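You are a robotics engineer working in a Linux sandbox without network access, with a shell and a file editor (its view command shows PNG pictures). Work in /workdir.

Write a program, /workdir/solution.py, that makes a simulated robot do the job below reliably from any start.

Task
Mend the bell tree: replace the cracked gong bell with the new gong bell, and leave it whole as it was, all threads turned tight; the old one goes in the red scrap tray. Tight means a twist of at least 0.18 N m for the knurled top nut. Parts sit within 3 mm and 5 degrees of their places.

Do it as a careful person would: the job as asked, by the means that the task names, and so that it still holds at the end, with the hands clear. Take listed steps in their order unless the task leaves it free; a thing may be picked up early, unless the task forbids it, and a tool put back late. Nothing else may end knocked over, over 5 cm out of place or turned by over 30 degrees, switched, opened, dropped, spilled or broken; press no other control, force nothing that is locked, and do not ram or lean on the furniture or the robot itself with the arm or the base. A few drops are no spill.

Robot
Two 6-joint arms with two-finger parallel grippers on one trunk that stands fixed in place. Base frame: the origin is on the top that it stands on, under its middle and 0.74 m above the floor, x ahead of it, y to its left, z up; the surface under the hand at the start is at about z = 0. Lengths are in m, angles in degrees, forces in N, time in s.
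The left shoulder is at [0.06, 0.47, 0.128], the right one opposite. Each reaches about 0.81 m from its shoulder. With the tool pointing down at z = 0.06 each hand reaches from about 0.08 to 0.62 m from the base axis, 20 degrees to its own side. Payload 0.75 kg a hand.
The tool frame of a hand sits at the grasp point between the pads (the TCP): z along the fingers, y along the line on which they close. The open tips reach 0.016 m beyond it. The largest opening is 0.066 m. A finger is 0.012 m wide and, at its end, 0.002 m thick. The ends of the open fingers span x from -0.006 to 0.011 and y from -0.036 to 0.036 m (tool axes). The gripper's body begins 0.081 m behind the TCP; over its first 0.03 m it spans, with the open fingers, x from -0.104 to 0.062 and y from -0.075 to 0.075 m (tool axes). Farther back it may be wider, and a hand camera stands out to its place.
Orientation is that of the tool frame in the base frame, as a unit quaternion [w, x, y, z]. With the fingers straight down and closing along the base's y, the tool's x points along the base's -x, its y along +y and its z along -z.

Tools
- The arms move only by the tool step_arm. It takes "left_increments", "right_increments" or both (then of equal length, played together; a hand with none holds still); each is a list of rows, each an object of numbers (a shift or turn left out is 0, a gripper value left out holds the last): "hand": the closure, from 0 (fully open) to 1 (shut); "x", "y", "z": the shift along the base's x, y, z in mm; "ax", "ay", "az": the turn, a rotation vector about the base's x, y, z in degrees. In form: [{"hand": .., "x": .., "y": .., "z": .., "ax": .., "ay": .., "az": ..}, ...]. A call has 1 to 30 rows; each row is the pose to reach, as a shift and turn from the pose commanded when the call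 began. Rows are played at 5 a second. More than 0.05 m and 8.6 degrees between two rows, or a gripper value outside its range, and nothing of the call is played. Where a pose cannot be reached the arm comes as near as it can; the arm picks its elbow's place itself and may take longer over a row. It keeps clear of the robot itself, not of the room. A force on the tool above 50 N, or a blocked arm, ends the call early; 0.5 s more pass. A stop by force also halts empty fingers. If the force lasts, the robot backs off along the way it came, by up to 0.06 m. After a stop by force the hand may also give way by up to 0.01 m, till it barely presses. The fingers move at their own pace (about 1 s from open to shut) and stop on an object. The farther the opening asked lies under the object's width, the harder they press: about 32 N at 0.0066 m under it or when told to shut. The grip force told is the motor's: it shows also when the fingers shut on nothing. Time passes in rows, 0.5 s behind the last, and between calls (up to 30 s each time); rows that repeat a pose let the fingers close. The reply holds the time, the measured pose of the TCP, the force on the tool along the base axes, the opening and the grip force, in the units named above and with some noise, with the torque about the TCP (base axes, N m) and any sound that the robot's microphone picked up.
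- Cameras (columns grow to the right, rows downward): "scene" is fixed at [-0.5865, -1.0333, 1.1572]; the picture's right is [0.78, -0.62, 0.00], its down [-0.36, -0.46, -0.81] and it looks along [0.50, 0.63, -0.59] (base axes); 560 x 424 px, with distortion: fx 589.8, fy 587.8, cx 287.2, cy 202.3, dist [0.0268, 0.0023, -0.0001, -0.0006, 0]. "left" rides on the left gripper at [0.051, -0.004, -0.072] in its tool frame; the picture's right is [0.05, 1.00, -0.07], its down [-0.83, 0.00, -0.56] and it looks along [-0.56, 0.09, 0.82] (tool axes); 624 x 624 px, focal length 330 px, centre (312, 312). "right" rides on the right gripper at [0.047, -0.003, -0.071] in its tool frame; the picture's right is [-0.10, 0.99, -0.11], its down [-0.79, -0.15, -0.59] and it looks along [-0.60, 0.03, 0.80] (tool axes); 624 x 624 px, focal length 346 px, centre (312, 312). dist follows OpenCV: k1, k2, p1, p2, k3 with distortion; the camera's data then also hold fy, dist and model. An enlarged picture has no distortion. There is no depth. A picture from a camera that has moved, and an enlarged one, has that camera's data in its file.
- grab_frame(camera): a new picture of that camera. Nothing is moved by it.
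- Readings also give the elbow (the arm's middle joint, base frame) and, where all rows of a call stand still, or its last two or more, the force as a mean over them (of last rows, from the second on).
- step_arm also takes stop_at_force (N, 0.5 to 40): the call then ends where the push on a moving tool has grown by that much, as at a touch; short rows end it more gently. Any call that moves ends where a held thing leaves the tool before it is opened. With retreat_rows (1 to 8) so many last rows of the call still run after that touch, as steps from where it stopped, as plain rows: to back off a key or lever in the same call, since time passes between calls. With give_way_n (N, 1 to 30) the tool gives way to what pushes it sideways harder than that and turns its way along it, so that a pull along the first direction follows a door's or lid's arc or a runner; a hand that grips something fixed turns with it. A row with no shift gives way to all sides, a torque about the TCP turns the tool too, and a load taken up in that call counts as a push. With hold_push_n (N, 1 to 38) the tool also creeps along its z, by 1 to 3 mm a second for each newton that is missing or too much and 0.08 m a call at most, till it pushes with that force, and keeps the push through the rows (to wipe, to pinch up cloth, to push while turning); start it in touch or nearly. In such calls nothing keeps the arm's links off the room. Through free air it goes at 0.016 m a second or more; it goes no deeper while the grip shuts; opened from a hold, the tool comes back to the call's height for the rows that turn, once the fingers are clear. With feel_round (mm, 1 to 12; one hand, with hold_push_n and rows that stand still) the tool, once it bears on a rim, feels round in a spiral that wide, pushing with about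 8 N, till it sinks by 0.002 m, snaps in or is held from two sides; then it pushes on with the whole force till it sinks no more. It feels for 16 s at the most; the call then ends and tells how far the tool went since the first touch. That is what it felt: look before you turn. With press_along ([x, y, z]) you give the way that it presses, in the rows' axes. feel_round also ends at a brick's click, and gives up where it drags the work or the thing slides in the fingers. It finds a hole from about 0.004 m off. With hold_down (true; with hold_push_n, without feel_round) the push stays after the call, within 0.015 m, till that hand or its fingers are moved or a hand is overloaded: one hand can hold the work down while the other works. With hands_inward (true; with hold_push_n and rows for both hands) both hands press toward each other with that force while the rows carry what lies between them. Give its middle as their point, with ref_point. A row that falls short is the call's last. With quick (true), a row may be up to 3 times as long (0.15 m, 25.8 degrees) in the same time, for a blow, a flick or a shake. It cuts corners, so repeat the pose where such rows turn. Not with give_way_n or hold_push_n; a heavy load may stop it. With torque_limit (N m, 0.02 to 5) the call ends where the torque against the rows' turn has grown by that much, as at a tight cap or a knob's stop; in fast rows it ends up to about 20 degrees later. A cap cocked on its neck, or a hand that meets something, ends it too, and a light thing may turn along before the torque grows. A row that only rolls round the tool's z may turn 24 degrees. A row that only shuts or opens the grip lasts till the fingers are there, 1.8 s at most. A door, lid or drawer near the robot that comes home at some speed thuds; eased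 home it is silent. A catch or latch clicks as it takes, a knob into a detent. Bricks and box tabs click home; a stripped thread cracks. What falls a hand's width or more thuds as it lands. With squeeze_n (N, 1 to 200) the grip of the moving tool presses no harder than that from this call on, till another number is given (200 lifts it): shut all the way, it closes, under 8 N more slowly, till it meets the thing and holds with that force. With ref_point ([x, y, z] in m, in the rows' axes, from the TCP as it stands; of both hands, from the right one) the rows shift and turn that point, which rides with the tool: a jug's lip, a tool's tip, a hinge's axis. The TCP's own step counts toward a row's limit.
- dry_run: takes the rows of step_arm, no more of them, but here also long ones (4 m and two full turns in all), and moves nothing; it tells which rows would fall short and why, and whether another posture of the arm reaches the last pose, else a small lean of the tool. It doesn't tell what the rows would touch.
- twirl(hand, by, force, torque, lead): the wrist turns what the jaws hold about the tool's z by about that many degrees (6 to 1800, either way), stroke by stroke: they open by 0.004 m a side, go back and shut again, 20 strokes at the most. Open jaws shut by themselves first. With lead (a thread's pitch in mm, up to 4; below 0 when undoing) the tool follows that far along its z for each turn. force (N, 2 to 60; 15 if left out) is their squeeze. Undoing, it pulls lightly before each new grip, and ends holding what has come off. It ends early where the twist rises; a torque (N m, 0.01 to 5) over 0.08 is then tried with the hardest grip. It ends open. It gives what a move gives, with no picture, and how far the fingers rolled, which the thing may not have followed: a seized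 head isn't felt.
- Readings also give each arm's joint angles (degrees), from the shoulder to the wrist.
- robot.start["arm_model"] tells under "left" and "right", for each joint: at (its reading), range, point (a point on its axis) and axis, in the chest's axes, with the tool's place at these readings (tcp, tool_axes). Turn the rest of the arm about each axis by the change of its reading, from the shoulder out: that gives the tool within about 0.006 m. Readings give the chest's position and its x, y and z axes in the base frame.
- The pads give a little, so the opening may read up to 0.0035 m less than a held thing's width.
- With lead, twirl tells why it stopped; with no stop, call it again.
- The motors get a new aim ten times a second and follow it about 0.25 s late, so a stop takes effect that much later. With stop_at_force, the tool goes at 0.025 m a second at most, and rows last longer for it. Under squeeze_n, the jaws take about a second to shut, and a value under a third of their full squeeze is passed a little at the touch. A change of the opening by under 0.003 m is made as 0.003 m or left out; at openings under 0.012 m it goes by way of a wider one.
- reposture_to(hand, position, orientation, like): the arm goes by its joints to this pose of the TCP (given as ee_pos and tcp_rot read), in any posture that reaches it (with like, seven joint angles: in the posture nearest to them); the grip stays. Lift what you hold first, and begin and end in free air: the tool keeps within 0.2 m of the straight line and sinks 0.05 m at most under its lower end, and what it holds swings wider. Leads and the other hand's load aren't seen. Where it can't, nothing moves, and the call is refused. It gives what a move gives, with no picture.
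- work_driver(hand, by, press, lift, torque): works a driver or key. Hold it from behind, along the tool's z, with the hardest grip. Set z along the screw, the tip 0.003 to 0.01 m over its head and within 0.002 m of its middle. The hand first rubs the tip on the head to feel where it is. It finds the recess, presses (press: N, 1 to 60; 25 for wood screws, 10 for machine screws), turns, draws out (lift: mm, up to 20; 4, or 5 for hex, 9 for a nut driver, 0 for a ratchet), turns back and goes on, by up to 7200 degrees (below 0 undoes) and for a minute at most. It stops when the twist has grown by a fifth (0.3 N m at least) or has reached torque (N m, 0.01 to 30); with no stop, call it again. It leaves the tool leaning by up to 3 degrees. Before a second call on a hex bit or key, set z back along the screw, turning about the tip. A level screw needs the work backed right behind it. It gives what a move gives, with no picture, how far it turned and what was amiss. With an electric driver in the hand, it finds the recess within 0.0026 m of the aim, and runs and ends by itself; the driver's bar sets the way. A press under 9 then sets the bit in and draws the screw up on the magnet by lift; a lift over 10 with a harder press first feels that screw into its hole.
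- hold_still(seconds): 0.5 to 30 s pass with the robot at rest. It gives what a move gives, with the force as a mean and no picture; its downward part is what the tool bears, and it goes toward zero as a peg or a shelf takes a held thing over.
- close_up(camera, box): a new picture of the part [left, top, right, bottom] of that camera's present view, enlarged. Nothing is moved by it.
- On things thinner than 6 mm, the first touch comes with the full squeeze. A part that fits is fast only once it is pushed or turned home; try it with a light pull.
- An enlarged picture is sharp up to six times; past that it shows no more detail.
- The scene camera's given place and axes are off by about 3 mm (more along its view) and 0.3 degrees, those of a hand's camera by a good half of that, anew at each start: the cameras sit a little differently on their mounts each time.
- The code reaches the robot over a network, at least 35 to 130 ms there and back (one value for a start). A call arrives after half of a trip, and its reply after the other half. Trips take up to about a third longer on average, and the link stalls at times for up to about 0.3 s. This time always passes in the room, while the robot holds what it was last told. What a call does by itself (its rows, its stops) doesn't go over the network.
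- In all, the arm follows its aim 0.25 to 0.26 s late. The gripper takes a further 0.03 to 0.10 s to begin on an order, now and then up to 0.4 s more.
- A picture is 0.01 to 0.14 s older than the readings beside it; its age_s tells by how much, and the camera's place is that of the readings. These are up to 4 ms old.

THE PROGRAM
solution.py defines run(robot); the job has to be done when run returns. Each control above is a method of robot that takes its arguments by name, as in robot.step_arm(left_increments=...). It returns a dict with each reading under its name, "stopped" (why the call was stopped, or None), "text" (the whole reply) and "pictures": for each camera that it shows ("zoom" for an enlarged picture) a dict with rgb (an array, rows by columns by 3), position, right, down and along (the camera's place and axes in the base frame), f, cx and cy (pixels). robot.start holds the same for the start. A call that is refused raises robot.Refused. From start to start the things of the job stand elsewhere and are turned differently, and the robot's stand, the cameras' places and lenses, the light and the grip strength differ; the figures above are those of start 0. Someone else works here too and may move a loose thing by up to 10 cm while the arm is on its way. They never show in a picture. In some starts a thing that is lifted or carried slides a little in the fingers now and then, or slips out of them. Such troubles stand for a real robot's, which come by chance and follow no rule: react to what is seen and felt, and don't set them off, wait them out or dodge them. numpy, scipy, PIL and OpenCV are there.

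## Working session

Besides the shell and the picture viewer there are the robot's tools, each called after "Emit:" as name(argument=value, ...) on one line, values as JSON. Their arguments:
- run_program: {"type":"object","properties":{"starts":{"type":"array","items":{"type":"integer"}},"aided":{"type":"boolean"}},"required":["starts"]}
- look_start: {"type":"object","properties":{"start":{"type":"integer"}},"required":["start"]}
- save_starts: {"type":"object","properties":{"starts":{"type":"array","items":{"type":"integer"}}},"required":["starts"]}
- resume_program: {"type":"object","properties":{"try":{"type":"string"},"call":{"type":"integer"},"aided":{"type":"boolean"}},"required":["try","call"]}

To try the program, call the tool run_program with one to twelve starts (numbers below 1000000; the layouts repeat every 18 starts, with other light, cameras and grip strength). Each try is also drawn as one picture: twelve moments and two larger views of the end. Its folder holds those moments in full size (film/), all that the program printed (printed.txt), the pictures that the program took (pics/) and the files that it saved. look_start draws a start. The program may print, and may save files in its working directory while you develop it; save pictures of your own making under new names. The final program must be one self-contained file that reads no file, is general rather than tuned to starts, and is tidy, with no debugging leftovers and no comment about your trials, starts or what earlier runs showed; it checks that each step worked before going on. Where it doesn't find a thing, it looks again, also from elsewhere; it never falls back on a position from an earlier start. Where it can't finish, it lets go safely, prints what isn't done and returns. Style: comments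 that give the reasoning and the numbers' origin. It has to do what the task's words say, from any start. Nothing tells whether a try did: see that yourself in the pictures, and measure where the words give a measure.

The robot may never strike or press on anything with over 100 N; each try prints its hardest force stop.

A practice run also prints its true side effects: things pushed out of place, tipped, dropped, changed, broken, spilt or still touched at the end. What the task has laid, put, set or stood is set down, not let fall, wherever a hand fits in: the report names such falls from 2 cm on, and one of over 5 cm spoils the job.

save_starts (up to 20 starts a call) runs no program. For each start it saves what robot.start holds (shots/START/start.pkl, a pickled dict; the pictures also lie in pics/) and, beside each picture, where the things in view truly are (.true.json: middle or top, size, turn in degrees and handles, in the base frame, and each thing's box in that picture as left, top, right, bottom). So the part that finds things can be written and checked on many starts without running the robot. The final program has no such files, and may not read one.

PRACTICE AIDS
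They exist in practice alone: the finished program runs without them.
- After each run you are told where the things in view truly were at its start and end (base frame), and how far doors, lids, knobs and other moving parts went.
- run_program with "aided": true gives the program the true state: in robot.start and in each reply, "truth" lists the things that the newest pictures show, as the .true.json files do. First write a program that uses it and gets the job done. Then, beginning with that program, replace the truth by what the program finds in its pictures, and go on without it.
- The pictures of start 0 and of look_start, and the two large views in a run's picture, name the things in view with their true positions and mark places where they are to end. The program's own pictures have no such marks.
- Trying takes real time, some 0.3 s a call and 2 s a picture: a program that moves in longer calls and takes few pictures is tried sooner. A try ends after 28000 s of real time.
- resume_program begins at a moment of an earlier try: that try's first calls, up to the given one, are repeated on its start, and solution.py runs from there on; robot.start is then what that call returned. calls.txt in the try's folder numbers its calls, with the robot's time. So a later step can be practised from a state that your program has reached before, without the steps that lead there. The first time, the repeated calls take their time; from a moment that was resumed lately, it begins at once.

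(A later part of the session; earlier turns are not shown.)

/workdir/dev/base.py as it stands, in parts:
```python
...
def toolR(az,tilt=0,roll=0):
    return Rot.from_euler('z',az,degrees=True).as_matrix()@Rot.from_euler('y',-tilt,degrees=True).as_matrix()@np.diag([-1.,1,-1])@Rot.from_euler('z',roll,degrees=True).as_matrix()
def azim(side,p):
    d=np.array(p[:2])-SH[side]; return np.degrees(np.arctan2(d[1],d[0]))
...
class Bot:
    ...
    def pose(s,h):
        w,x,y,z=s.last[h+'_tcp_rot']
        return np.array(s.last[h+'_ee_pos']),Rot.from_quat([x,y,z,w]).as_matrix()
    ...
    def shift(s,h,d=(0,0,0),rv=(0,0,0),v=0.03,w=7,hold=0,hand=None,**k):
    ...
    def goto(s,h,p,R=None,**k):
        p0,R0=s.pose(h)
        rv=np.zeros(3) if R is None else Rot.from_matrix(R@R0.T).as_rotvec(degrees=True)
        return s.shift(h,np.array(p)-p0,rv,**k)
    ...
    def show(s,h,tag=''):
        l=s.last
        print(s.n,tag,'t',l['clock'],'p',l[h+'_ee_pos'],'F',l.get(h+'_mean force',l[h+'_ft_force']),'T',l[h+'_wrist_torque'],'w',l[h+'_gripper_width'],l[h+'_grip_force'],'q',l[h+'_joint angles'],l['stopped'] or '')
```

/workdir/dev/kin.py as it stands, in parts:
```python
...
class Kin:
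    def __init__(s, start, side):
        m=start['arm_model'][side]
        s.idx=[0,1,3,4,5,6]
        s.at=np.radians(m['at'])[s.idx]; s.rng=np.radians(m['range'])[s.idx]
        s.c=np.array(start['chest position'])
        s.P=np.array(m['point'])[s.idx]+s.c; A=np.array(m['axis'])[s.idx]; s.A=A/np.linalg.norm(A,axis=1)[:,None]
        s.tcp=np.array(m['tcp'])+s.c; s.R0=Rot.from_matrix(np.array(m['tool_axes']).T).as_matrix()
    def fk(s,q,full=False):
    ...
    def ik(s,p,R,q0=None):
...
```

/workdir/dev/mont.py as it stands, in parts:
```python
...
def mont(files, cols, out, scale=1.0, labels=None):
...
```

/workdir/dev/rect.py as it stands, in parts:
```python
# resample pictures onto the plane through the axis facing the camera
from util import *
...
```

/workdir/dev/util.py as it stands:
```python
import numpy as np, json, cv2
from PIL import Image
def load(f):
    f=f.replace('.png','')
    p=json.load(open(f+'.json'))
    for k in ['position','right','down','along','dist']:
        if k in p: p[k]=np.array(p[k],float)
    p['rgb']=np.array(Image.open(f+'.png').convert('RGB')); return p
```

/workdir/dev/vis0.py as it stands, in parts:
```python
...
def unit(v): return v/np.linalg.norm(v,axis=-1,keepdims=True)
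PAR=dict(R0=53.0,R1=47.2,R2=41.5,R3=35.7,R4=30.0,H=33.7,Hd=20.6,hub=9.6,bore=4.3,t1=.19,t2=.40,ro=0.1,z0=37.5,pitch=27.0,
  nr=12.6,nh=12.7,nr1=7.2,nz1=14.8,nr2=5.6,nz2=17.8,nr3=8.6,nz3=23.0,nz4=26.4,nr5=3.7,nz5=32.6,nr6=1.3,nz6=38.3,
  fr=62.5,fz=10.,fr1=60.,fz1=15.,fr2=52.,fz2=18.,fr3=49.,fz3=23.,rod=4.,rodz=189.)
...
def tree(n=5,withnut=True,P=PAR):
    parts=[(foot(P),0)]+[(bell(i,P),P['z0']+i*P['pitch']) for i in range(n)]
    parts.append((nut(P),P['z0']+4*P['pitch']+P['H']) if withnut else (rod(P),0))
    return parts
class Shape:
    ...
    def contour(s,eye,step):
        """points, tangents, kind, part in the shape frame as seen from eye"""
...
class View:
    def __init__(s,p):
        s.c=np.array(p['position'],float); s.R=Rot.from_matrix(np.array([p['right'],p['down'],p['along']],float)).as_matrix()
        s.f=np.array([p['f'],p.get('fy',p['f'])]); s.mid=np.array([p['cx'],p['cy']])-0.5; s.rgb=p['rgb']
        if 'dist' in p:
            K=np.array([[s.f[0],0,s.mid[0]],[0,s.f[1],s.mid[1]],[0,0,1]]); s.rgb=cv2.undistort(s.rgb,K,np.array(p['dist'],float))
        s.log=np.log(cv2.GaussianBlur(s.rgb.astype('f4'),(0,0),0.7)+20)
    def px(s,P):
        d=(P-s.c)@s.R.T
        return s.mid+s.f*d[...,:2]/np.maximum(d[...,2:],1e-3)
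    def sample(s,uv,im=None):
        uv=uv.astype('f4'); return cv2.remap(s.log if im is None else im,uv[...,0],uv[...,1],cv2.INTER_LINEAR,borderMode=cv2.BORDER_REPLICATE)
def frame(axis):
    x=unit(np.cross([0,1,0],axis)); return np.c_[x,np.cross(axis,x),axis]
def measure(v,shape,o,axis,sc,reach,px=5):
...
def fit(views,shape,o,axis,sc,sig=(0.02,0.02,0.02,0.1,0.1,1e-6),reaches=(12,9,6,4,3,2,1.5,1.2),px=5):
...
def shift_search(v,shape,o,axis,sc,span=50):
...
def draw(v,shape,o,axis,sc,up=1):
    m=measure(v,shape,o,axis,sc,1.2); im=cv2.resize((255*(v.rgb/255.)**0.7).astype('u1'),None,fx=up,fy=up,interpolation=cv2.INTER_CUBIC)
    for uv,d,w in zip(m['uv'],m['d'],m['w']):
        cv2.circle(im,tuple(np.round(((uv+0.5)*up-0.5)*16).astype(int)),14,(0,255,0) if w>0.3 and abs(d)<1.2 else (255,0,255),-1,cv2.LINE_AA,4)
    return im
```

View /tmp/p.png

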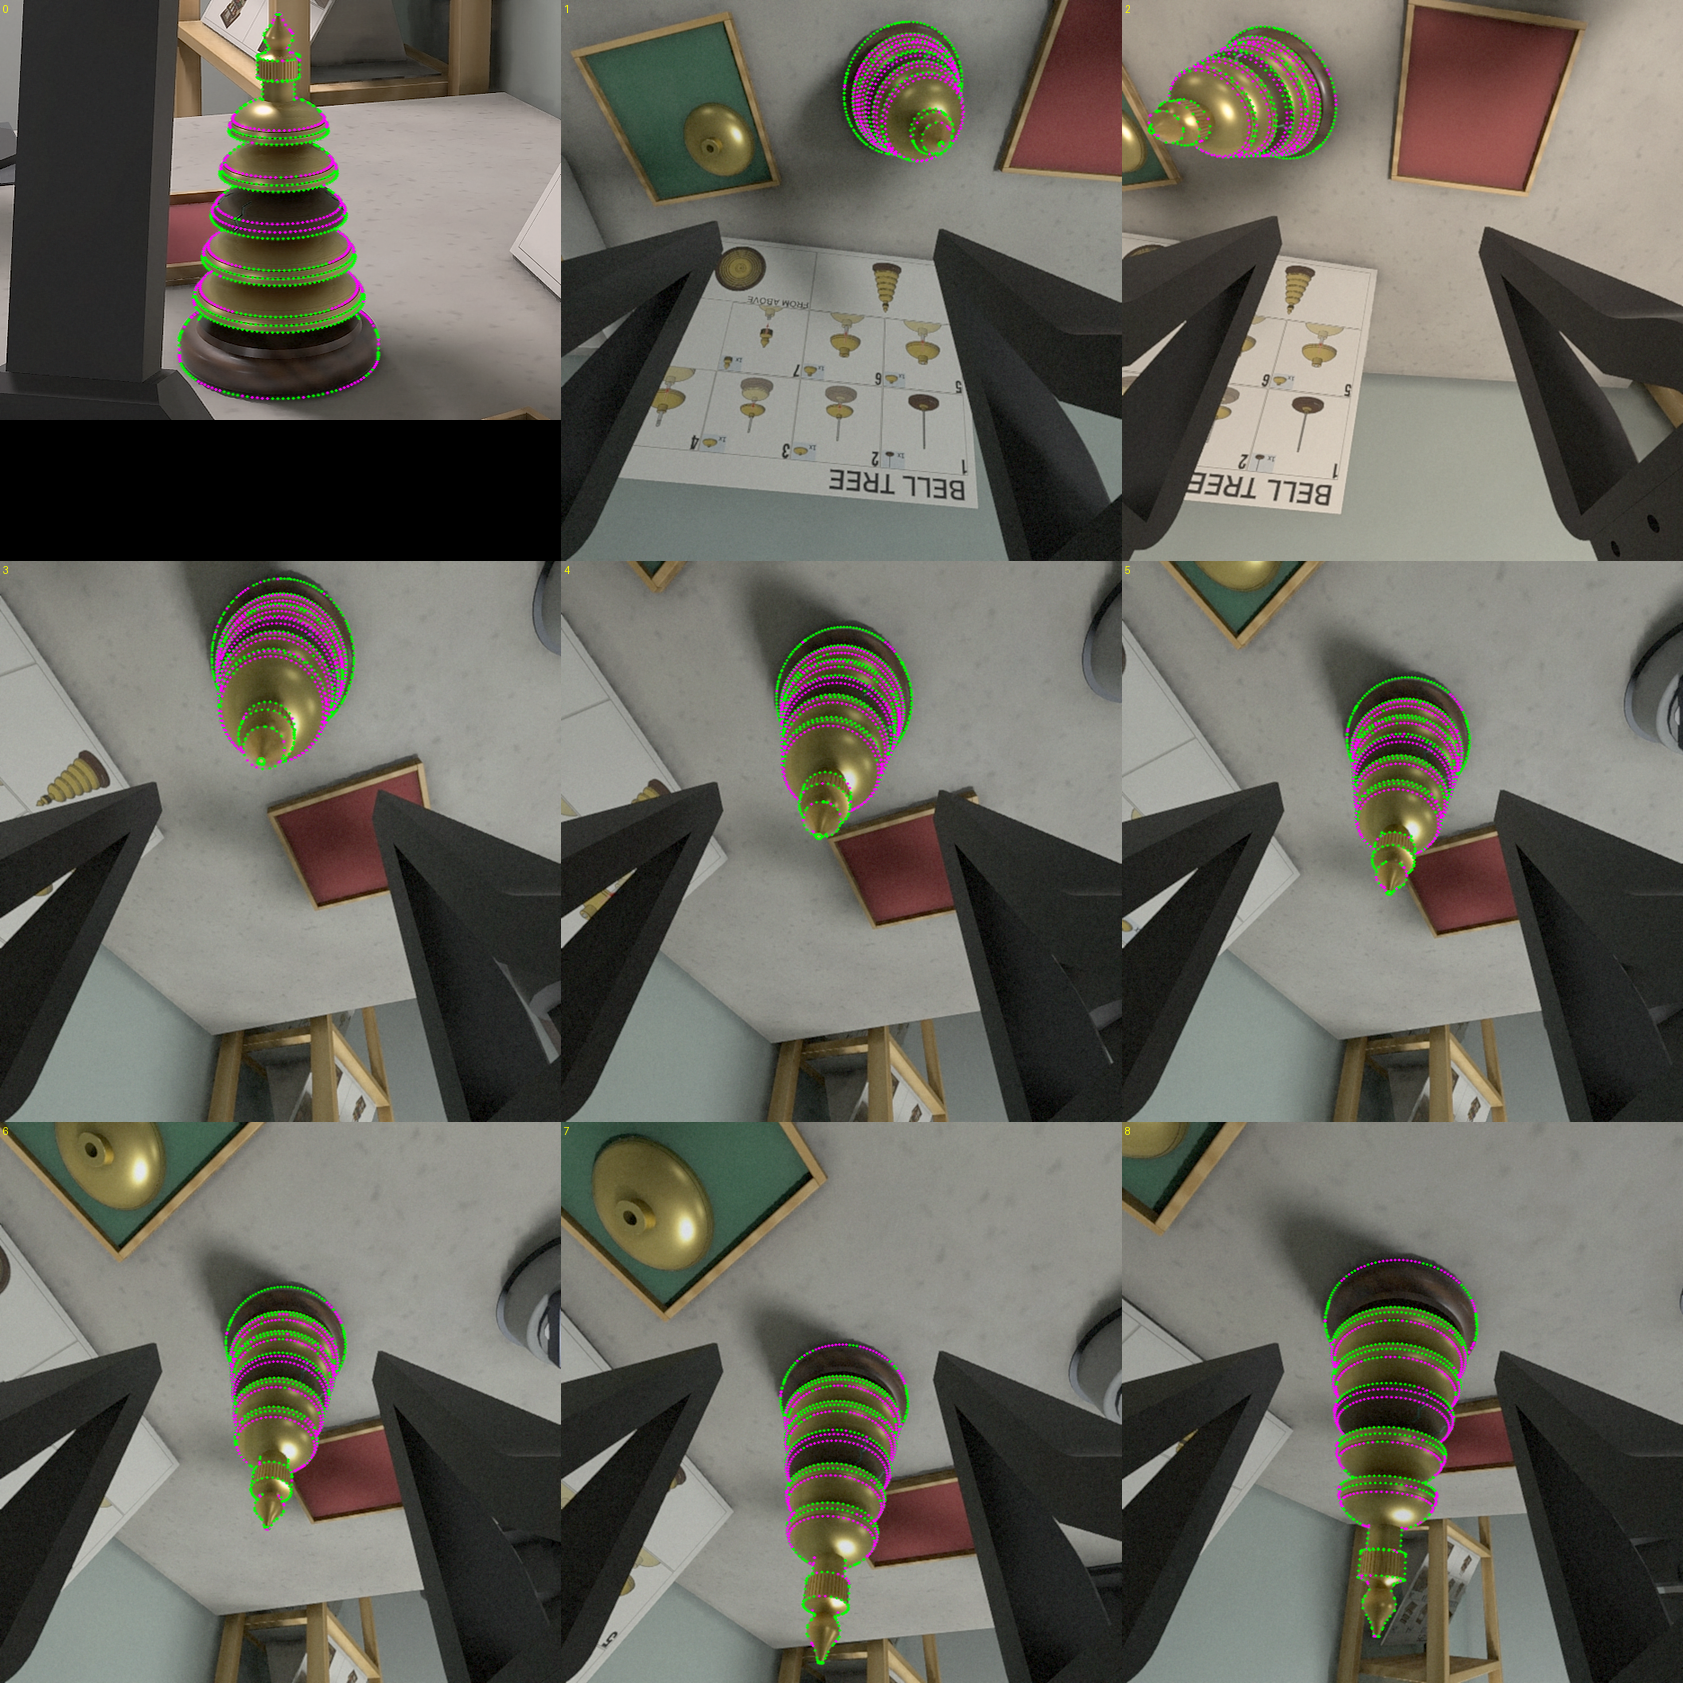

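```bash
cd /workdir/dev && cat > calib.py <<'E'
from vis0 import *; from util import *; from mont import mont
import vis0,pickle
from scipy.spatial import cKDTree
np.set_printoptions(precision=2,suppress=True,linewidth=200)
def calibrate(groups,P,free,iters=(5,4,3,2,2,1.5,1.5),prior=2.0):
    # groups: list of [views, builder(P), o, a, scale]
    P=dict(P); P0=dict(P)
    for reach in iters:
        rows=[];ds=[];ws=[]; ng=len(groups)
        for gi,g in enumerate(groups):
            vs,build,o,a,sc=g; S=Shape(build(P))
            o,a,_,q,_=fit(vs,S,o,a,sc,reaches=(reach*1.5,reach,reach)); g[2],g[3]=o,a; F=frame(a)
            Sp=[]
            for k in free:
                e=0.002 if abs(P[k])<1.01 and k!='ro' else 0.05
                Sp.append((Shape(build({**P,k:P[k]+e})),e))
            eye=F.T@(vs[0].c-o)/sc
            C0=S.contour(eye,0.00025); Cs=[(s.contour(eye,0.00025),e) for s,e in Sp]
            for v in vs:
                m=measure(v,S,o,a,sc,reach)
                def dist(C):
                    Pc,T,K,J=C; i=cKDTree(np.c_[Pc,K,J]).query(np.c_[m['P'],m['K'],m['J']])[1]
                    W=o+sc*Pc[i]@F.T; uv=v.px(W); t=unit(v.px(W+1e-4*T[i]@F.T)-uv); n=np.c_[-t[:,1],t[:,0]]; n*=np.sign((n*m['n']).sum(1))[:,None]
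                    return ((uv-m['uv'])*n).sum(1)
                d0=dist(C0); A=np.zeros((len(d0),len(free)+5*ng))
                for j,(C,e) in enumerate(Cs):
                    dd=dist(C)-d0; A[:,j]=np.where(np.abs(dd)<1.0,dd,0)/e
                for j in range(5):
                    x=np.eye(5)[j]*1e-5; A[:,len(free)+5*gi+j]=((v.px(o+x[:3]+sc*m['P']@frame(unit(a+F[:,:2]@x[3:])).T)-m['uv'])*m['n']).sum(1)/1e-5
                rows.append(A); ds.append(m['d']); ws.append(m['w'])
        A=np.vstack(rows); d=np.concatenate(ds); w0=np.concatenate(ws); x=np.zeros(A.shape[1])
        sg=np.r_[[0.05 if abs(P0[k])<1.01 and k!='ro' else 0.5 for k in free],[1.]*(5*ng)]
        for c in (reach,reach/2,reach/3):
            w=w0/(1+((d-A@x)/c)**2)**2
            x=np.linalg.solve((A.T*w)@A/4+np.diag(sg**-2),(A.T*w)@d/4)
        for k,dx in zip(free,x): P[k]+=dx
        print(reach,np.mean(w0*np.exp(-0.5*((d-A@x)/0.8)**2)))
    print({k:round(float(v),3) for k,v in P.items()})
    return P
if __name__=='__main__':
    P=dict(PAR); P.update(u1=.97,u2=.90,u3=.78,u4=.62,u5=.4,Hd=20.3,r1=.985,r2=.945,h1=3.9,h2=8.1,ro=0.0,ro1=0.0,fr0=61.5,fz0=2.)
    def bell(i,P):
        R=P['R%d'%i]; hub=P['hub']
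        from scipy.interpolate import PchipInterpolator as I
        zz=np.array([0,5,9,13,16,18.5,P['Hd']]); u=np.array([1,P['u1'],P['u2'],P['u3'],P['u4'],P['u5'],0])
        t=np.linspace(0,6,19); prof=np.vstack([np.c_[hub+(R-hub)*I(range(7),u)(t),I(range(7),zz)(t)],[[hub,P['H']]]])
        return prof,[(R,0,0),(hub,P['H'],0),(P['bore'],P['H'],0),(hub+(R-hub)*P['r1'],P['h1'],1),(hub+(R-hub)*P['r2'],P['h2'],1)]
    vis0.bell=bell
    vis0.foot=lambda P:(np.array([(P['fr0'],0),(P['fr'],P['fz0']),(P['fr'],P['fz']),(P['fr1'],P['fz1']),(P['fr2'],P['fz2']),(P['fr3'],P['fz3'])]),[])
    V=lambda r,*n:[View(load(f'../runs/{r}/pics/{k}')) for k in n]
    o0=np.array([.256,-.055,-.0023]); tr=lambda P:tree(P=P); nb=lambda P:[(bell(2,P),0)]
    G=[[V('002_start6','001_zoom','002_zoom','004_zoom'),tr,o0+[-.0016,0,.0008],Z,1.],
       [V('006_start6','037_zoom','038_zoom','039_zoom','040_zoom','041_zoom'),tr,o0+[0,-.013,-.0085],unit(np.array([.0085,.030,1])),1.],
       [V('006_start6','004_right'),tr,o0+[-.0032,-.0182,0],unit(np.array([.02,.034,1])),1.],
       [V('006_start6','029_right'),tr,o0+[-.0043,-.0177,-.003],unit(np.array([.018,.034,1])),1.]]
    for vs in [V('002_start6','003_zoom'),V('006_start6','050_zoom'),V('006_start6','047_right')]:
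        S=Shape(nb(P)); o,a=shift_search(vs[0],S,np.array([.306,-.264,.0033]),Z,1.,100); o,a,_,q,_=fit(vs,S,o,a,1.,reaches=(20,12,12,9,6,4,3,2)); print(o*1000,np.degrees(a),q); G.append([vs,nb,o,a,1.])
    free=[k for k in P if k not in('R0','t1','t2','rod','rodz','z0','ro','ro1')]
    P=calibrate(G,P,free)
    for g in G: print(g[2]*1000,np.degrees(g[3][:2]))
    pickle.dump(P,open('P.pkl','wb'))
    mont([draw(v,Shape(g[1](P)),*g[2:]) for g,v in [(G[1],G[1][0][0]),(G[1],G[1][0][2]),(G[1],G[1][0][4]),(G[4],G[4][0][0]),(G[5],G[5][0][0]),(G[2],G[2][0][0])]],3,'/tmp/p.png',0.9)
E
python3 calib.py
```

```text
[ 304.16 -265.81    3.09] [-0.08 -0.1  57.3 ] 0.7016743529543739
[ 304.98 -270.85   -4.13] [ 1.33  1.53 57.26] 0.5908743197663224
[ 303.24 -272.09    2.12] [ 1.95  1.62 57.24] 0.4030438721554414
5 0.545637674556449
4 0.5818019029772442
3 0.592274497393051
2 0.5963125178547681
2 0.5951545854602018
1.5 0.5954364665750012
1.5 0.5963939644695121
{'R0': 53.0, 'R1': 47.254, 'R2': 41.454, 'R3': 35.679, 'R4': 29.846, 'H': 34.025, 'Hd': 21.177, 'hub': 9.739, 'bore': 4.075, 't1': 0.19, 't2': 0.4, 'ro': 0.0, 'z0': 37.5, 'pitch': 27.037, 'nr': 12.668, 'nh': 13.441, 'nr1': 7.803, 'nz1': 15.533, 'nr2': 5.954, 'nz2': 18.378, 'nr3': 8.784, 'nz3': 23.181, 'nz4': 27.081, 'nr5': 3.931, 'nz5': 32.966, 'nr6': 1.451, 'nz6': 38.7, 'fr': 62.832, 'fz': 12.965, 'fr1': 61.269, 'fz1': 16.28, 'fr2': 52.041, 'fz2': 18.024, 'fr3': 49.117, 'fz3': 23.068, 'rod': 4.0, 'rodz': 189.0, 'u1': 0.981, 'u2': 0.901, 'u3': 0.767, 'u4': 0.598, 'u5': 0.383, 'r1': 0.986, 'r2': 0.935, 'h1': 3.803, 'h2': 7.463, 'ro1': 0.0, 'fr0': 61.185, 'fz0': 3.181}
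[255.54 -52.56  -3.31] [-0.05 -0.19]
[256.21 -67.1  -12.15] [0.78 2.1 ]
[253.3  -73.07  -3.94] [1.07 1.99]
[251.97 -72.59  -7.56] [1.15 2.21]
[ 303.77 -266.6     3.76] [-0.13 -0.14]
[ 304.79 -271.03   -3.7 ] [1.34 1.56]
[ 303.13 -272.18    1.77] [1.83 1.51]
```

View /tmp/p.png

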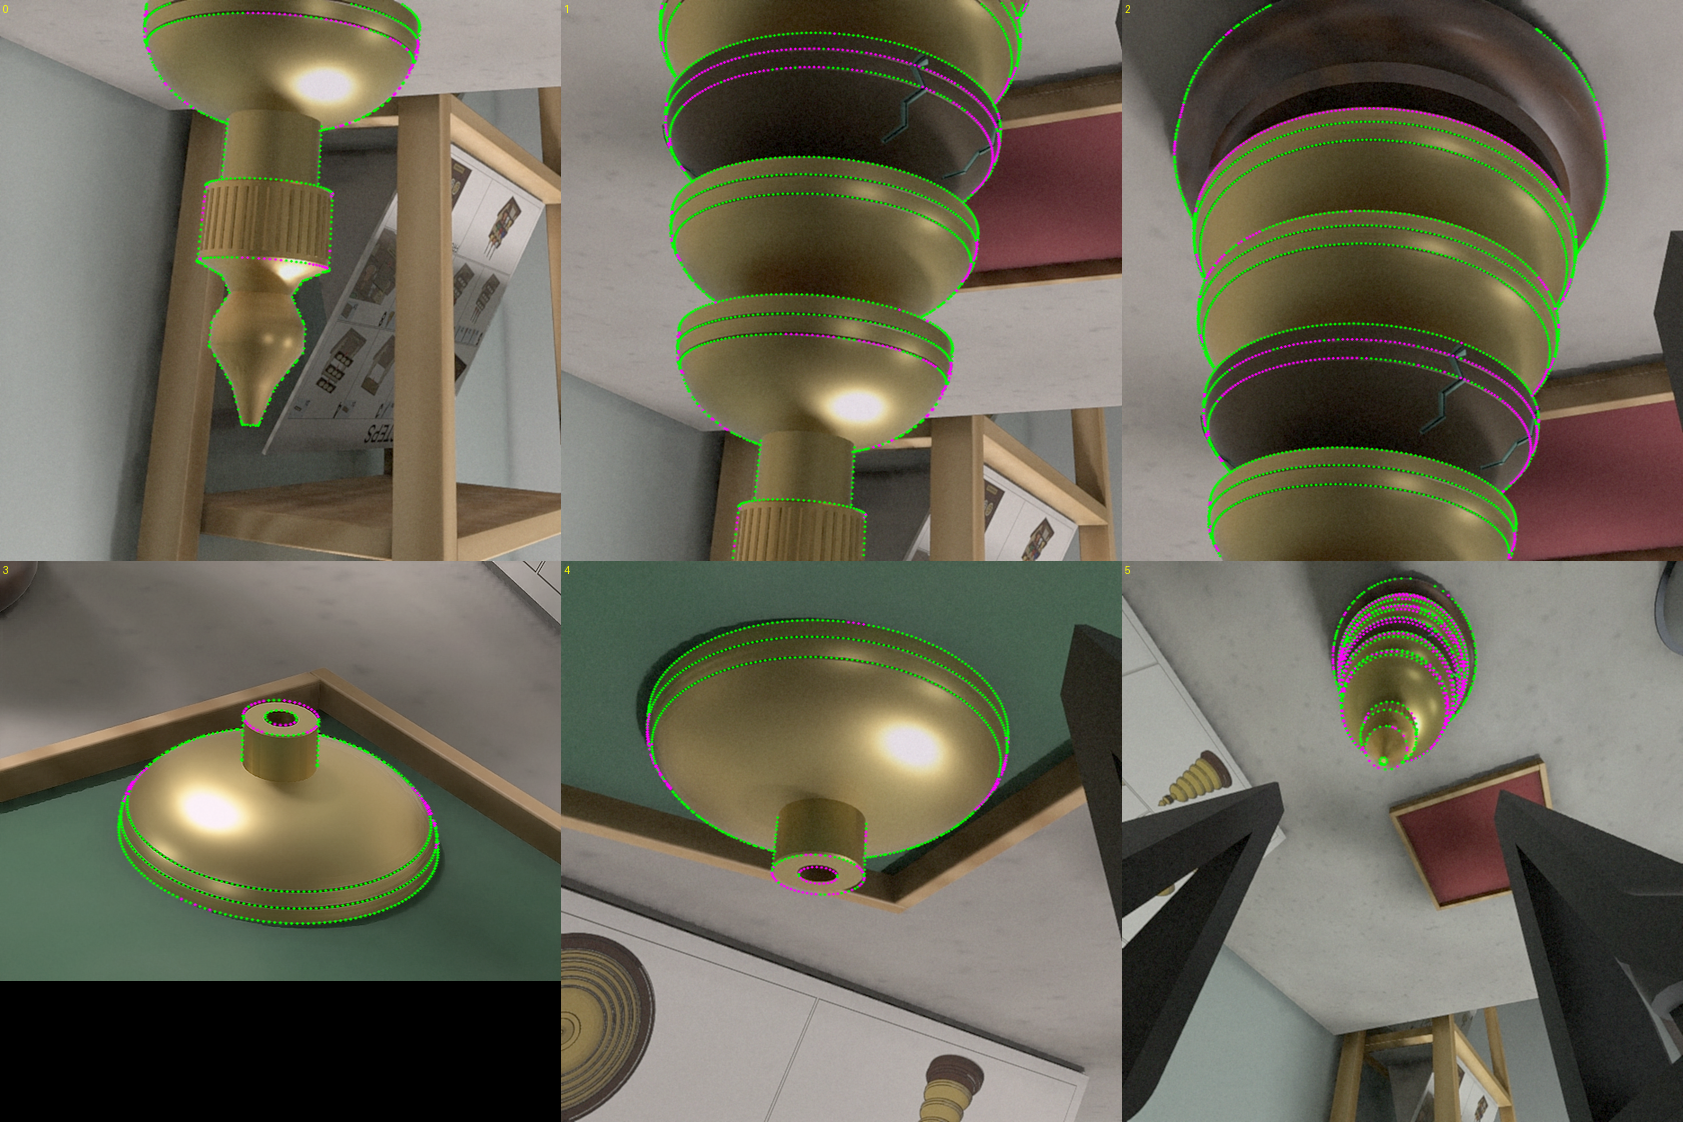

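```bash
cd /workdir/dev && python3 -c "
from util import *; from mont import mont
mont([(255*np.clip(load('../runs/006_start6/pics/'+n)['rgb']/160.,0,1)**0.55).astype('u1') for n in ['058_zoom','062_zoom','054_zoom','057_zoom','061_zoom','053_right']],3,'/tmp/p.png',0.9)"
```

```text
(no output)
```

View /tmp/p.png

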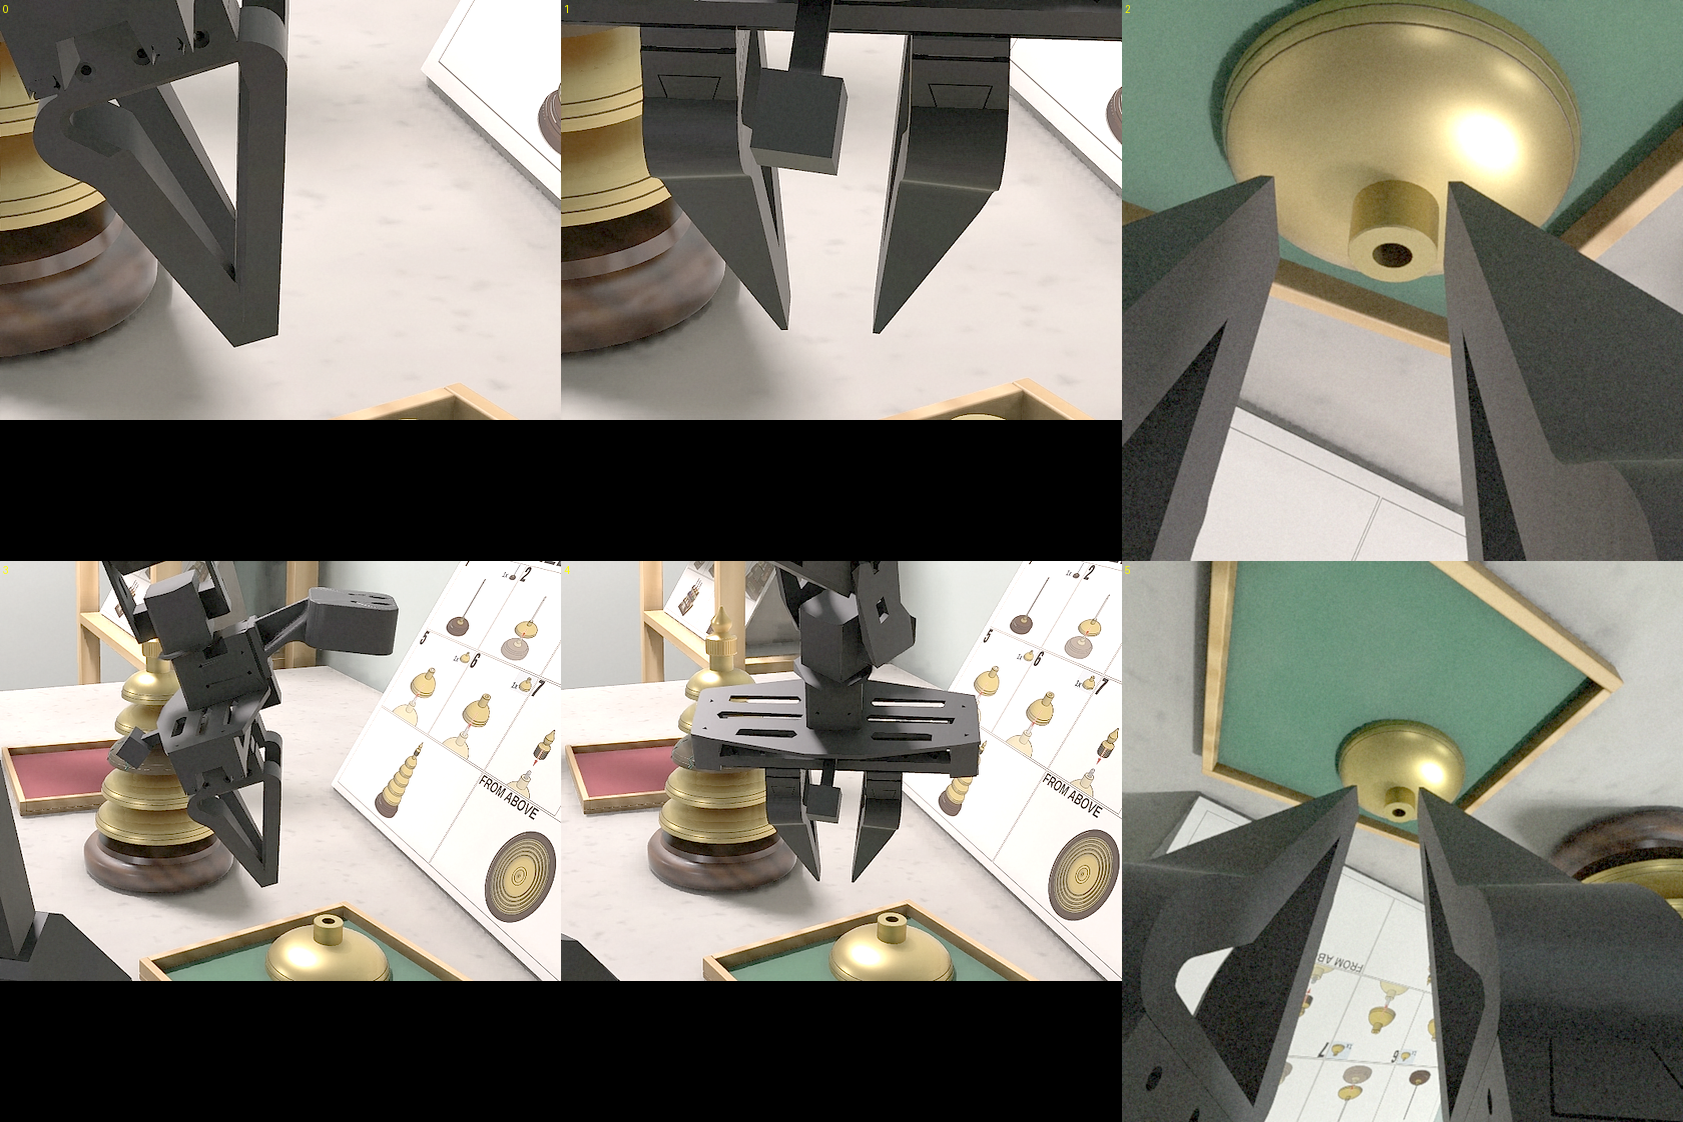

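```bash
cd /workdir/dev && cat > fing.py <<'E'
from vis0 import *; from util import *; from mont import mont
import pickle,os
np.set_printoptions(precision=2,suppress=True,linewidth=200)
def toolview(p,r,h,R=None):
    w,x,y,z=r[h+'_tcp_rot']; R=Rot.from_quat([x,y,z,w]).as_matrix() if R is None else R; t=np.array(r[h+'_ee_pos'])
    q=dict(p); q['position']=R.T@(p['position']-t)
    for k in('right','down','along'): q[k]=R.T@p[k]
    v=View(q); v.g=cv2.GaussianBlur(v.rgb.astype('f4').mean(2),(0,0),0.8); return v
D=[]
for s in sorted(map(int,os.listdir('../shots'))):
    d=pickle.load(open(f'../shots/{s}/start.pkl','rb'))
    for h in('left','right'):
        D.append([(s,h),toolview(d['pictures'][h],d,h,Rot.from_matrix(np.array(d['arm_model'][h]['tool_axes']).T).as_matrix()),d[h+'_gripper_width']*1000])
v6=[d[1] for d in D if d[0]==(6,'right')][0]
for n,w in[('053_right',18.5),('054_zoom',18.5),('004_right',65.9),('029_right',65.9)]:
    p=load('../runs/006_start6/pics/'+n); p['position']=v6.c; p['right'],p['down'],p['along']=v6.R
    v=View(p); v.g=cv2.GaussianBlur(v.rgb.astype('f4').mean(2),(0,0),0.8); D.append([(6,'right'),v,w])
print('cam spread',np.min([d[1].c for d in D],0)*1000,np.max([d[1].c for d in D],0)*1000,'f',min(d[1].f[0] for d in D),sorted(d[1].f[0] for d in D)[-2],'along',np.min([d[1].R[2] for d in D],0),np.max([d[1].R[2] for d in D],0))
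keys=sorted({d[0] for d in D})
def pts(G,w):
    A=G[0:3];B=G[3:6];C=A+[0,G[6],0];Dd=B+[G[7],G[8],-25];E=C+[G[9],G[10],-20]
    P=[];T=[]
    for a,b,n in[(E,C,16),(C,A,2),(A,B,8),(B,Dd,16)]:
        for t in (np.arange(n)+1)/(n+1): P.append(a+t*(b-a)); T.append(unit(b-a))
    P=np.array(P)+[0,w/2,0];T=np.array(T)
    return np.r_[P,P*[1,-1,1]]/1000,np.r_[T,-T*[1,-1,1]]
G=np.array([5.5,0,16,-4,0,16,1.5,-7,1,8,13.]); G0=G.copy(); X=np.zeros((len(keys),6))
def pj(v,P,x): return v.px((P-v.c-x[:3]/1000)@Rot.from_rotvec(x[3:],degrees=True).as_matrix()+v.c)
for reach in [16,16,12,10,8,6,4,3,2,2]:
    rows=[];ds=[];ws=[]
    for key,v,w in D:
        i=keys.index(key); x=X[i]; P,T=pts(G,w); uv=pj(v,P,x); t=unit(pj(v,P+1e-4*T,x)-uv); n=np.c_[t[:,1],-t[:,0]]
        k=np.arange(-2*reach,2*reach+.1,.5); I=v.sample(uv[:,None]+k[:,None]*n[:,None],v.g); g=I[:,2:]-I[:,:-2]; k=k[1:-1]
        b=(g/(I[:,:-2]+10)*np.exp(-.5*(k/reach)**2)).argmax(1); ww=np.maximum(g,0)**2*(np.abs(k-k[b][:,None])<2.6)+1e-9
        ds.append((ww*k).sum(1)/ww.sum(1)); gm=g[np.arange(len(b)),b]; ws.append(gm**2/(gm**2+25))
        A=np.zeros((len(P),len(G)+X.size))
        for j in range(len(G)): A[:,j]=((pj(v,pts(G+np.eye(len(G))[j]*.01,w)[0],x)-uv)*n).sum(1)/.01
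        for j in range(6): A[:,len(G)+6*i+j]=((pj(v,P,x+np.eye(6)[j]*.01)-uv)*n).sum(1)/.01
        rows.append(A)
    A=np.vstack(rows);d=np.concatenate(ds);w0=np.concatenate(ws); sg=np.r_[[3.]*len(G),np.tile([1.5,1.5,1.5,.15,.15,.15],len(keys))]; cur=np.r_[G-G0,X.ravel()]; dx=0*cur
    for c in(reach,reach/2,reach/3):
        w=w0/(1+((d-A@dx)/c)**2)**2/max(1,reach/2)**2; dx=np.linalg.solve((A.T*w)@A+np.diag(sg**-2),(A.T*w)@d-cur/sg**2)
    G+=dx[:len(G)]; X+=dx[len(G):].reshape(X.shape); print(reach,G,np.median(np.abs(d-A@dx)))
print(X.mean(0),X.std(0),np.abs(X).max(0),X[keys.index((6,'right'))])
ims=[]
for key,v,w in D[:9]+D[-4:-1]:
    im=(255*(v.rgb/255.)**.6).astype('u1')
    for uv in pj(v,pts(G,w)[0],X[keys.index(key)]): cv2.circle(im,tuple(np.round(uv*16).astype(int)),16,(0,255,0),-1,cv2.LINE_AA,4)
    ims.append(im[170:420])
mont(ims,3,'/tmp/p.png',0.9)
E
python3 fing.py
```

```text
cam spread [ 43.53  -8.56 -75.08] [ 54.93   8.73 -68.63] f 295.5 374.6 along [-0.64 -0.11  0.77] [-0.5   0.1   0.86]
16 [ 7.21 -1.31 17.99 -5.87  0.05 18.43  0.69 -7.76  0.92  7.07 12.34] 9.952796443295092
16 [ 8.8  -2.27 17.56 -6.31 -0.79 17.03  0.4  -7.78  0.81  6.88 11.98] 9.90190370469433
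12 [ 9.12 -1.92 18.02 -6.68 -1.06 17.06 -0.08 -7.88  0.93  6.73 11.73] 6.712108264128796
10 [ 9.38 -2.03 17.45 -7.35 -1.22 16.75 -0.09 -8.41  1.33  7.04 11.36] 5.437705064657817
8 [ 9.52 -2.07 16.87 -7.45 -1.46 16.2   0.4  -8.23  1.44  7.18 11.53] 4.277574878784426
6 [ 9.51 -1.95 16.89 -7.43 -1.62 15.82  1.42 -8.05  1.36  6.91 12.67] 3.2510416453282343
4 [ 9.54 -1.9  16.91 -7.6  -1.68 15.6   1.04 -7.5   1.24  6.84 13.66] 2.2782171153084656
3 [ 9.58 -1.86 17.01 -7.59 -1.81 15.39  0.73 -7.41  1.35  6.77 13.7 ] 1.850088117947033
2 [ 9.66 -1.83 16.94 -7.57 -1.89 15.27  0.25 -7.92  1.67  6.7  14.24] 1.4369120874118821
2 [ 9.67 -1.75 17.04 -7.39 -2.03 15.1  -0.34 -8.6   2.04  6.67 14.64] 1.4014042782961185
[-0.    0.08 -0.   -0.   -0.   -0.  ] [0.92 1.27 0.51 0.02 0.02 0.02] [3.33 3.55 1.3  0.06 0.05 0.05] [ 0.64 -0.64  0.1   0.01  0.01  0.  ]
```

View /tmp/p.png

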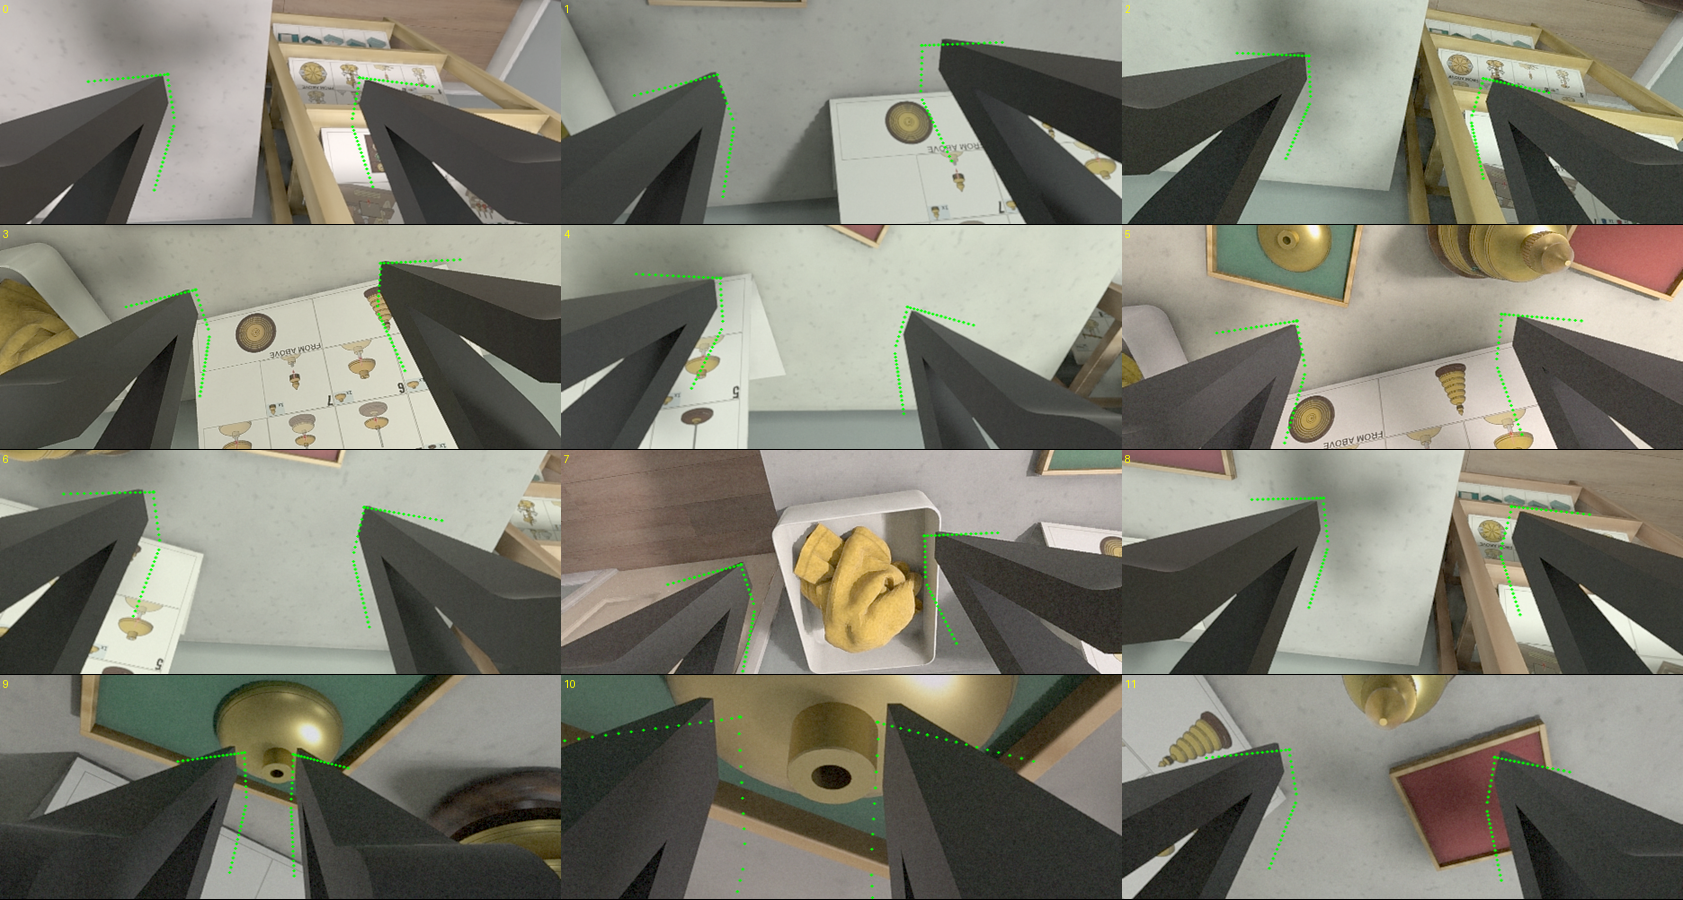

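```bash
cd /workdir/dev && sed -i 's/n=np.c_\[t\[:,1\],-t\[:,0\]\]/n=np.c_[-t[:,1],t[:,0]]/; s/G=np.array(\[5.5,0,16,-4,0,16,1.5,-7,1,8,13.\])/G=np.array([7,0,16,-2,0,16,1.5,-8,1,6,12.])/' fing.py && python3 fing.py
```

```text
cam spread [ 43.53  -8.56 -75.08] [ 54.93   8.73 -68.63] f 295.5 374.6 along [-0.64 -0.11  0.77] [-0.5   0.1   0.86]
16 [ 9.25 -0.34 16.33 -1.19  0.13 16.62  1.79 -8.86  2.37  3.43  9.75] 0.5761059541850521
16 [ 9.28 -0.2  16.38 -0.6  -0.24 16.33  1.5  -8.98  2.5   3.72  9.8 ] 0.45870307122727494
12 [ 9.21 -0.15 16.53 -0.58 -0.25 16.3   1.51 -9.08  2.54  3.76  9.63] 0.3461319340625648
10 [ 9.19 -0.13 16.58 -0.56 -0.26 16.29  1.52 -9.15  2.57  3.77  9.58] 0.2921961747799042
8 [ 9.17 -0.12 16.63 -0.56 -0.27 16.29  1.53 -9.19  2.59  3.79  9.5 ] 0.2332689055163801
6 [ 9.15 -0.1  16.68 -0.55 -0.27 16.3   1.54 -9.23  2.61  3.82  9.4 ] 0.17860515781490052
4 [ 9.12 -0.08 16.74 -0.56 -0.26 16.33  1.54 -9.23  2.61  3.85  9.28] 0.13185101915766995
3 [ 9.11 -0.07 16.77 -0.57 -0.26 16.36  1.54 -9.21  2.6   3.88  9.2 ] 0.11662129078987435
2 [ 9.09 -0.05 16.82 -0.59 -0.24 16.4   1.53 -9.17  2.58  3.92  9.05] 0.10038315923224536
2 [ 9.08 -0.05 16.84 -0.59 -0.24 16.4   1.53 -9.17  2.58  3.92  9.05] 0.10085629060480542
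[-0.01 -0.24 -0.    0.02 -0.   -0.03] [1.41 1.06 1.76 0.05 0.02 0.1 ] [2.86 2.35 4.05 0.12 0.06 0.28] [-2.23  0.09  0.56 -0.09 -0.06  0.01]
```

View /tmp/p.png

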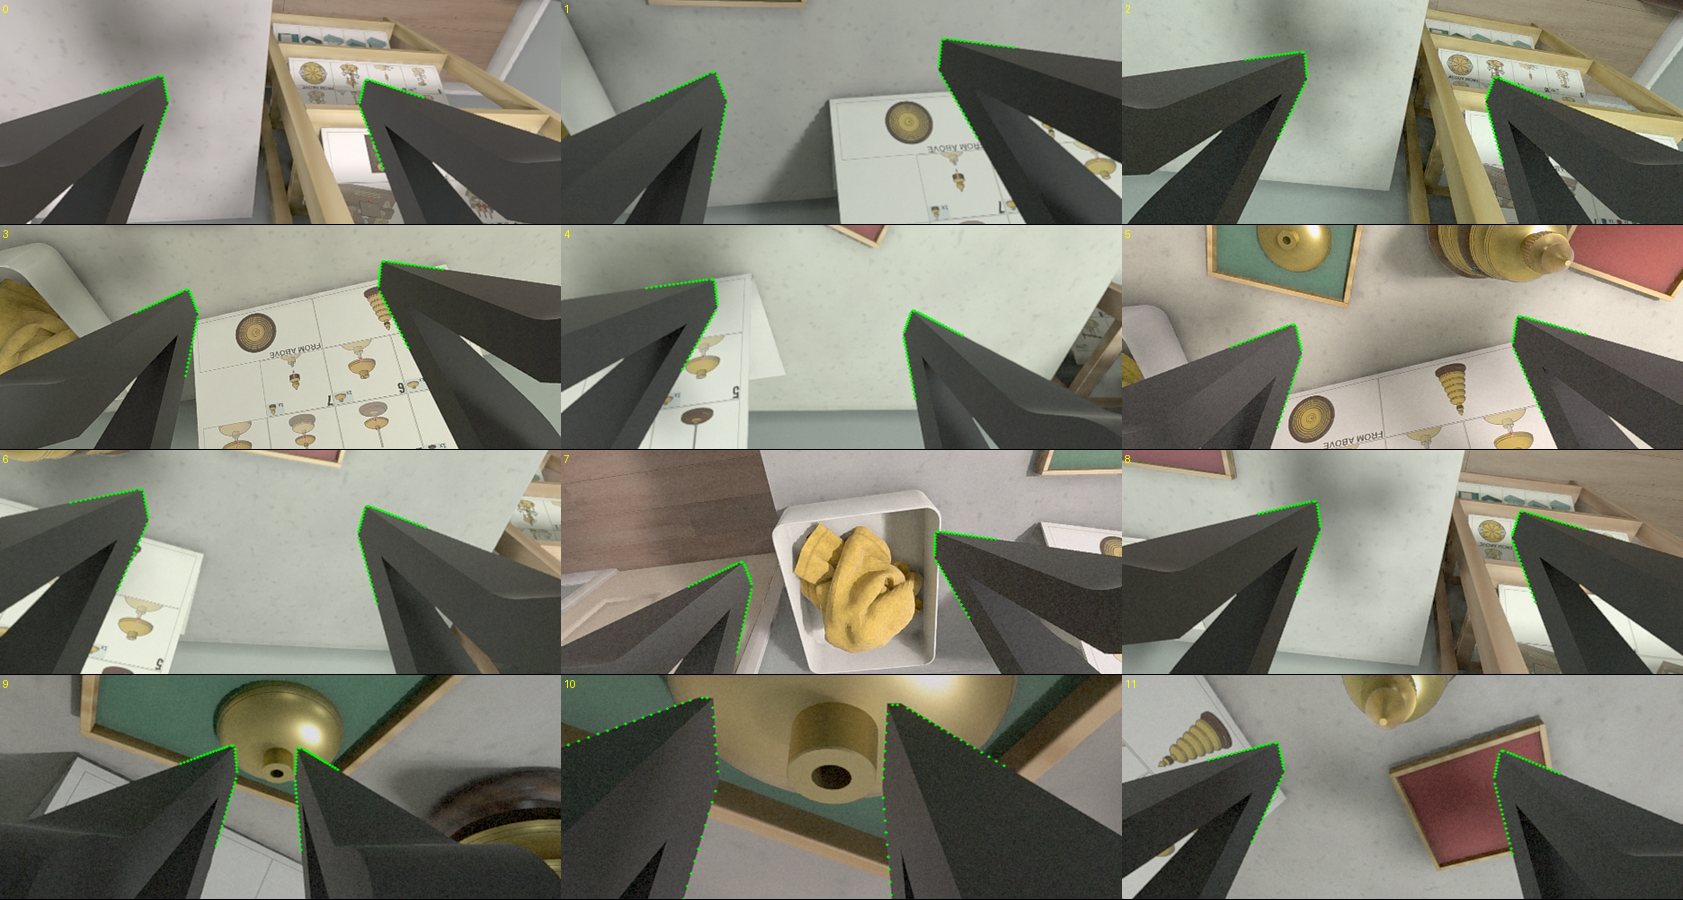

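```bash
cd /workdir && cat > dev/e4.py <<'E'
import sys; sys.path.insert(0,'/workdir/dev')
from base import *
from kin import Kin
def run(robot):
    b=Bot(robot); T={o['name']:o for o in robot.start['truth'] if 'centre' in o}
    t=np.array(T['knurled top nut']['centre']); rec=[]
    rng=np.random.default_rng(1)
    park={'left':[0.25,0.33,0.3],'right':[0.25,-0.33,0.3]}
    for h in park: b.goto(h,park[h],toolR(azim(h,park[h])))
    for h in park:
        k=Kin(robot.start,h); az=azim(h,t); u=np.array([np.cos(np.radians(az)),np.sin(np.radians(az)),0]); w=np.cross([0,0,1],u)
        n=0; tries=0
        while n<22 and tries<3000:
            tries+=1
            back=rng.uniform(0,0.2); up=rng.uniform(0.06,0.12) if n<14 else rng.uniform(-0.08,0.06)
            if n>=13: back=rng.uniform(0.14,0.25)
            p=t-back*u+[0,0,up]+w*rng.uniform(-0.06,0.06)
            R=toolR(azim(h,p),rng.choice([0,0,0,15,30,40]),rng.choice([0,0,0,rng.uniform(-100,100)]) if n<12 else 0)
            q,e=k.ik(p,R)
            if e>1e-4 or q[2]<0.5 or q[4]>2.15: continue
            c=p+R@[.05,0,-.071]; al=R@[-.57,0,.82]; dn=R@[-.82,0,-.57]; ok=True
            for X in (t,t-[0,0,.19]):
                d=X-c; ok&=abs(d@dn)<0.72*(d@al) and abs(d@R[:,1])<0.3*(d@al)
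            if not ok: continue
            b.goto(h,p,R,hold=2,hand=0 if n%5 else 0.3); pic=b.frame(h); n+=1
            rec.append((h,{a:v for a,v in b.last.items() if a not in('pictures','truth')},pic))
        b.goto(h,b.pose(h)[0]*[1,1,0]+[0,0,.3]); b.goto(h,park[h],toolR(azim(h,park[h])))
        for hand in (0.7,1,0):
            b.shift(h,hold=8,hand=hand); rec.append(('f'+h,{a:v for a,v in b.last.items() if a not in('pictures','truth')},b.frame(h)))
    pickle.dump((dict(robot.start),rec),open('rec.pkl','wb'))
E
cp dev/e4.py solution.py
```

```text
(no output)
```

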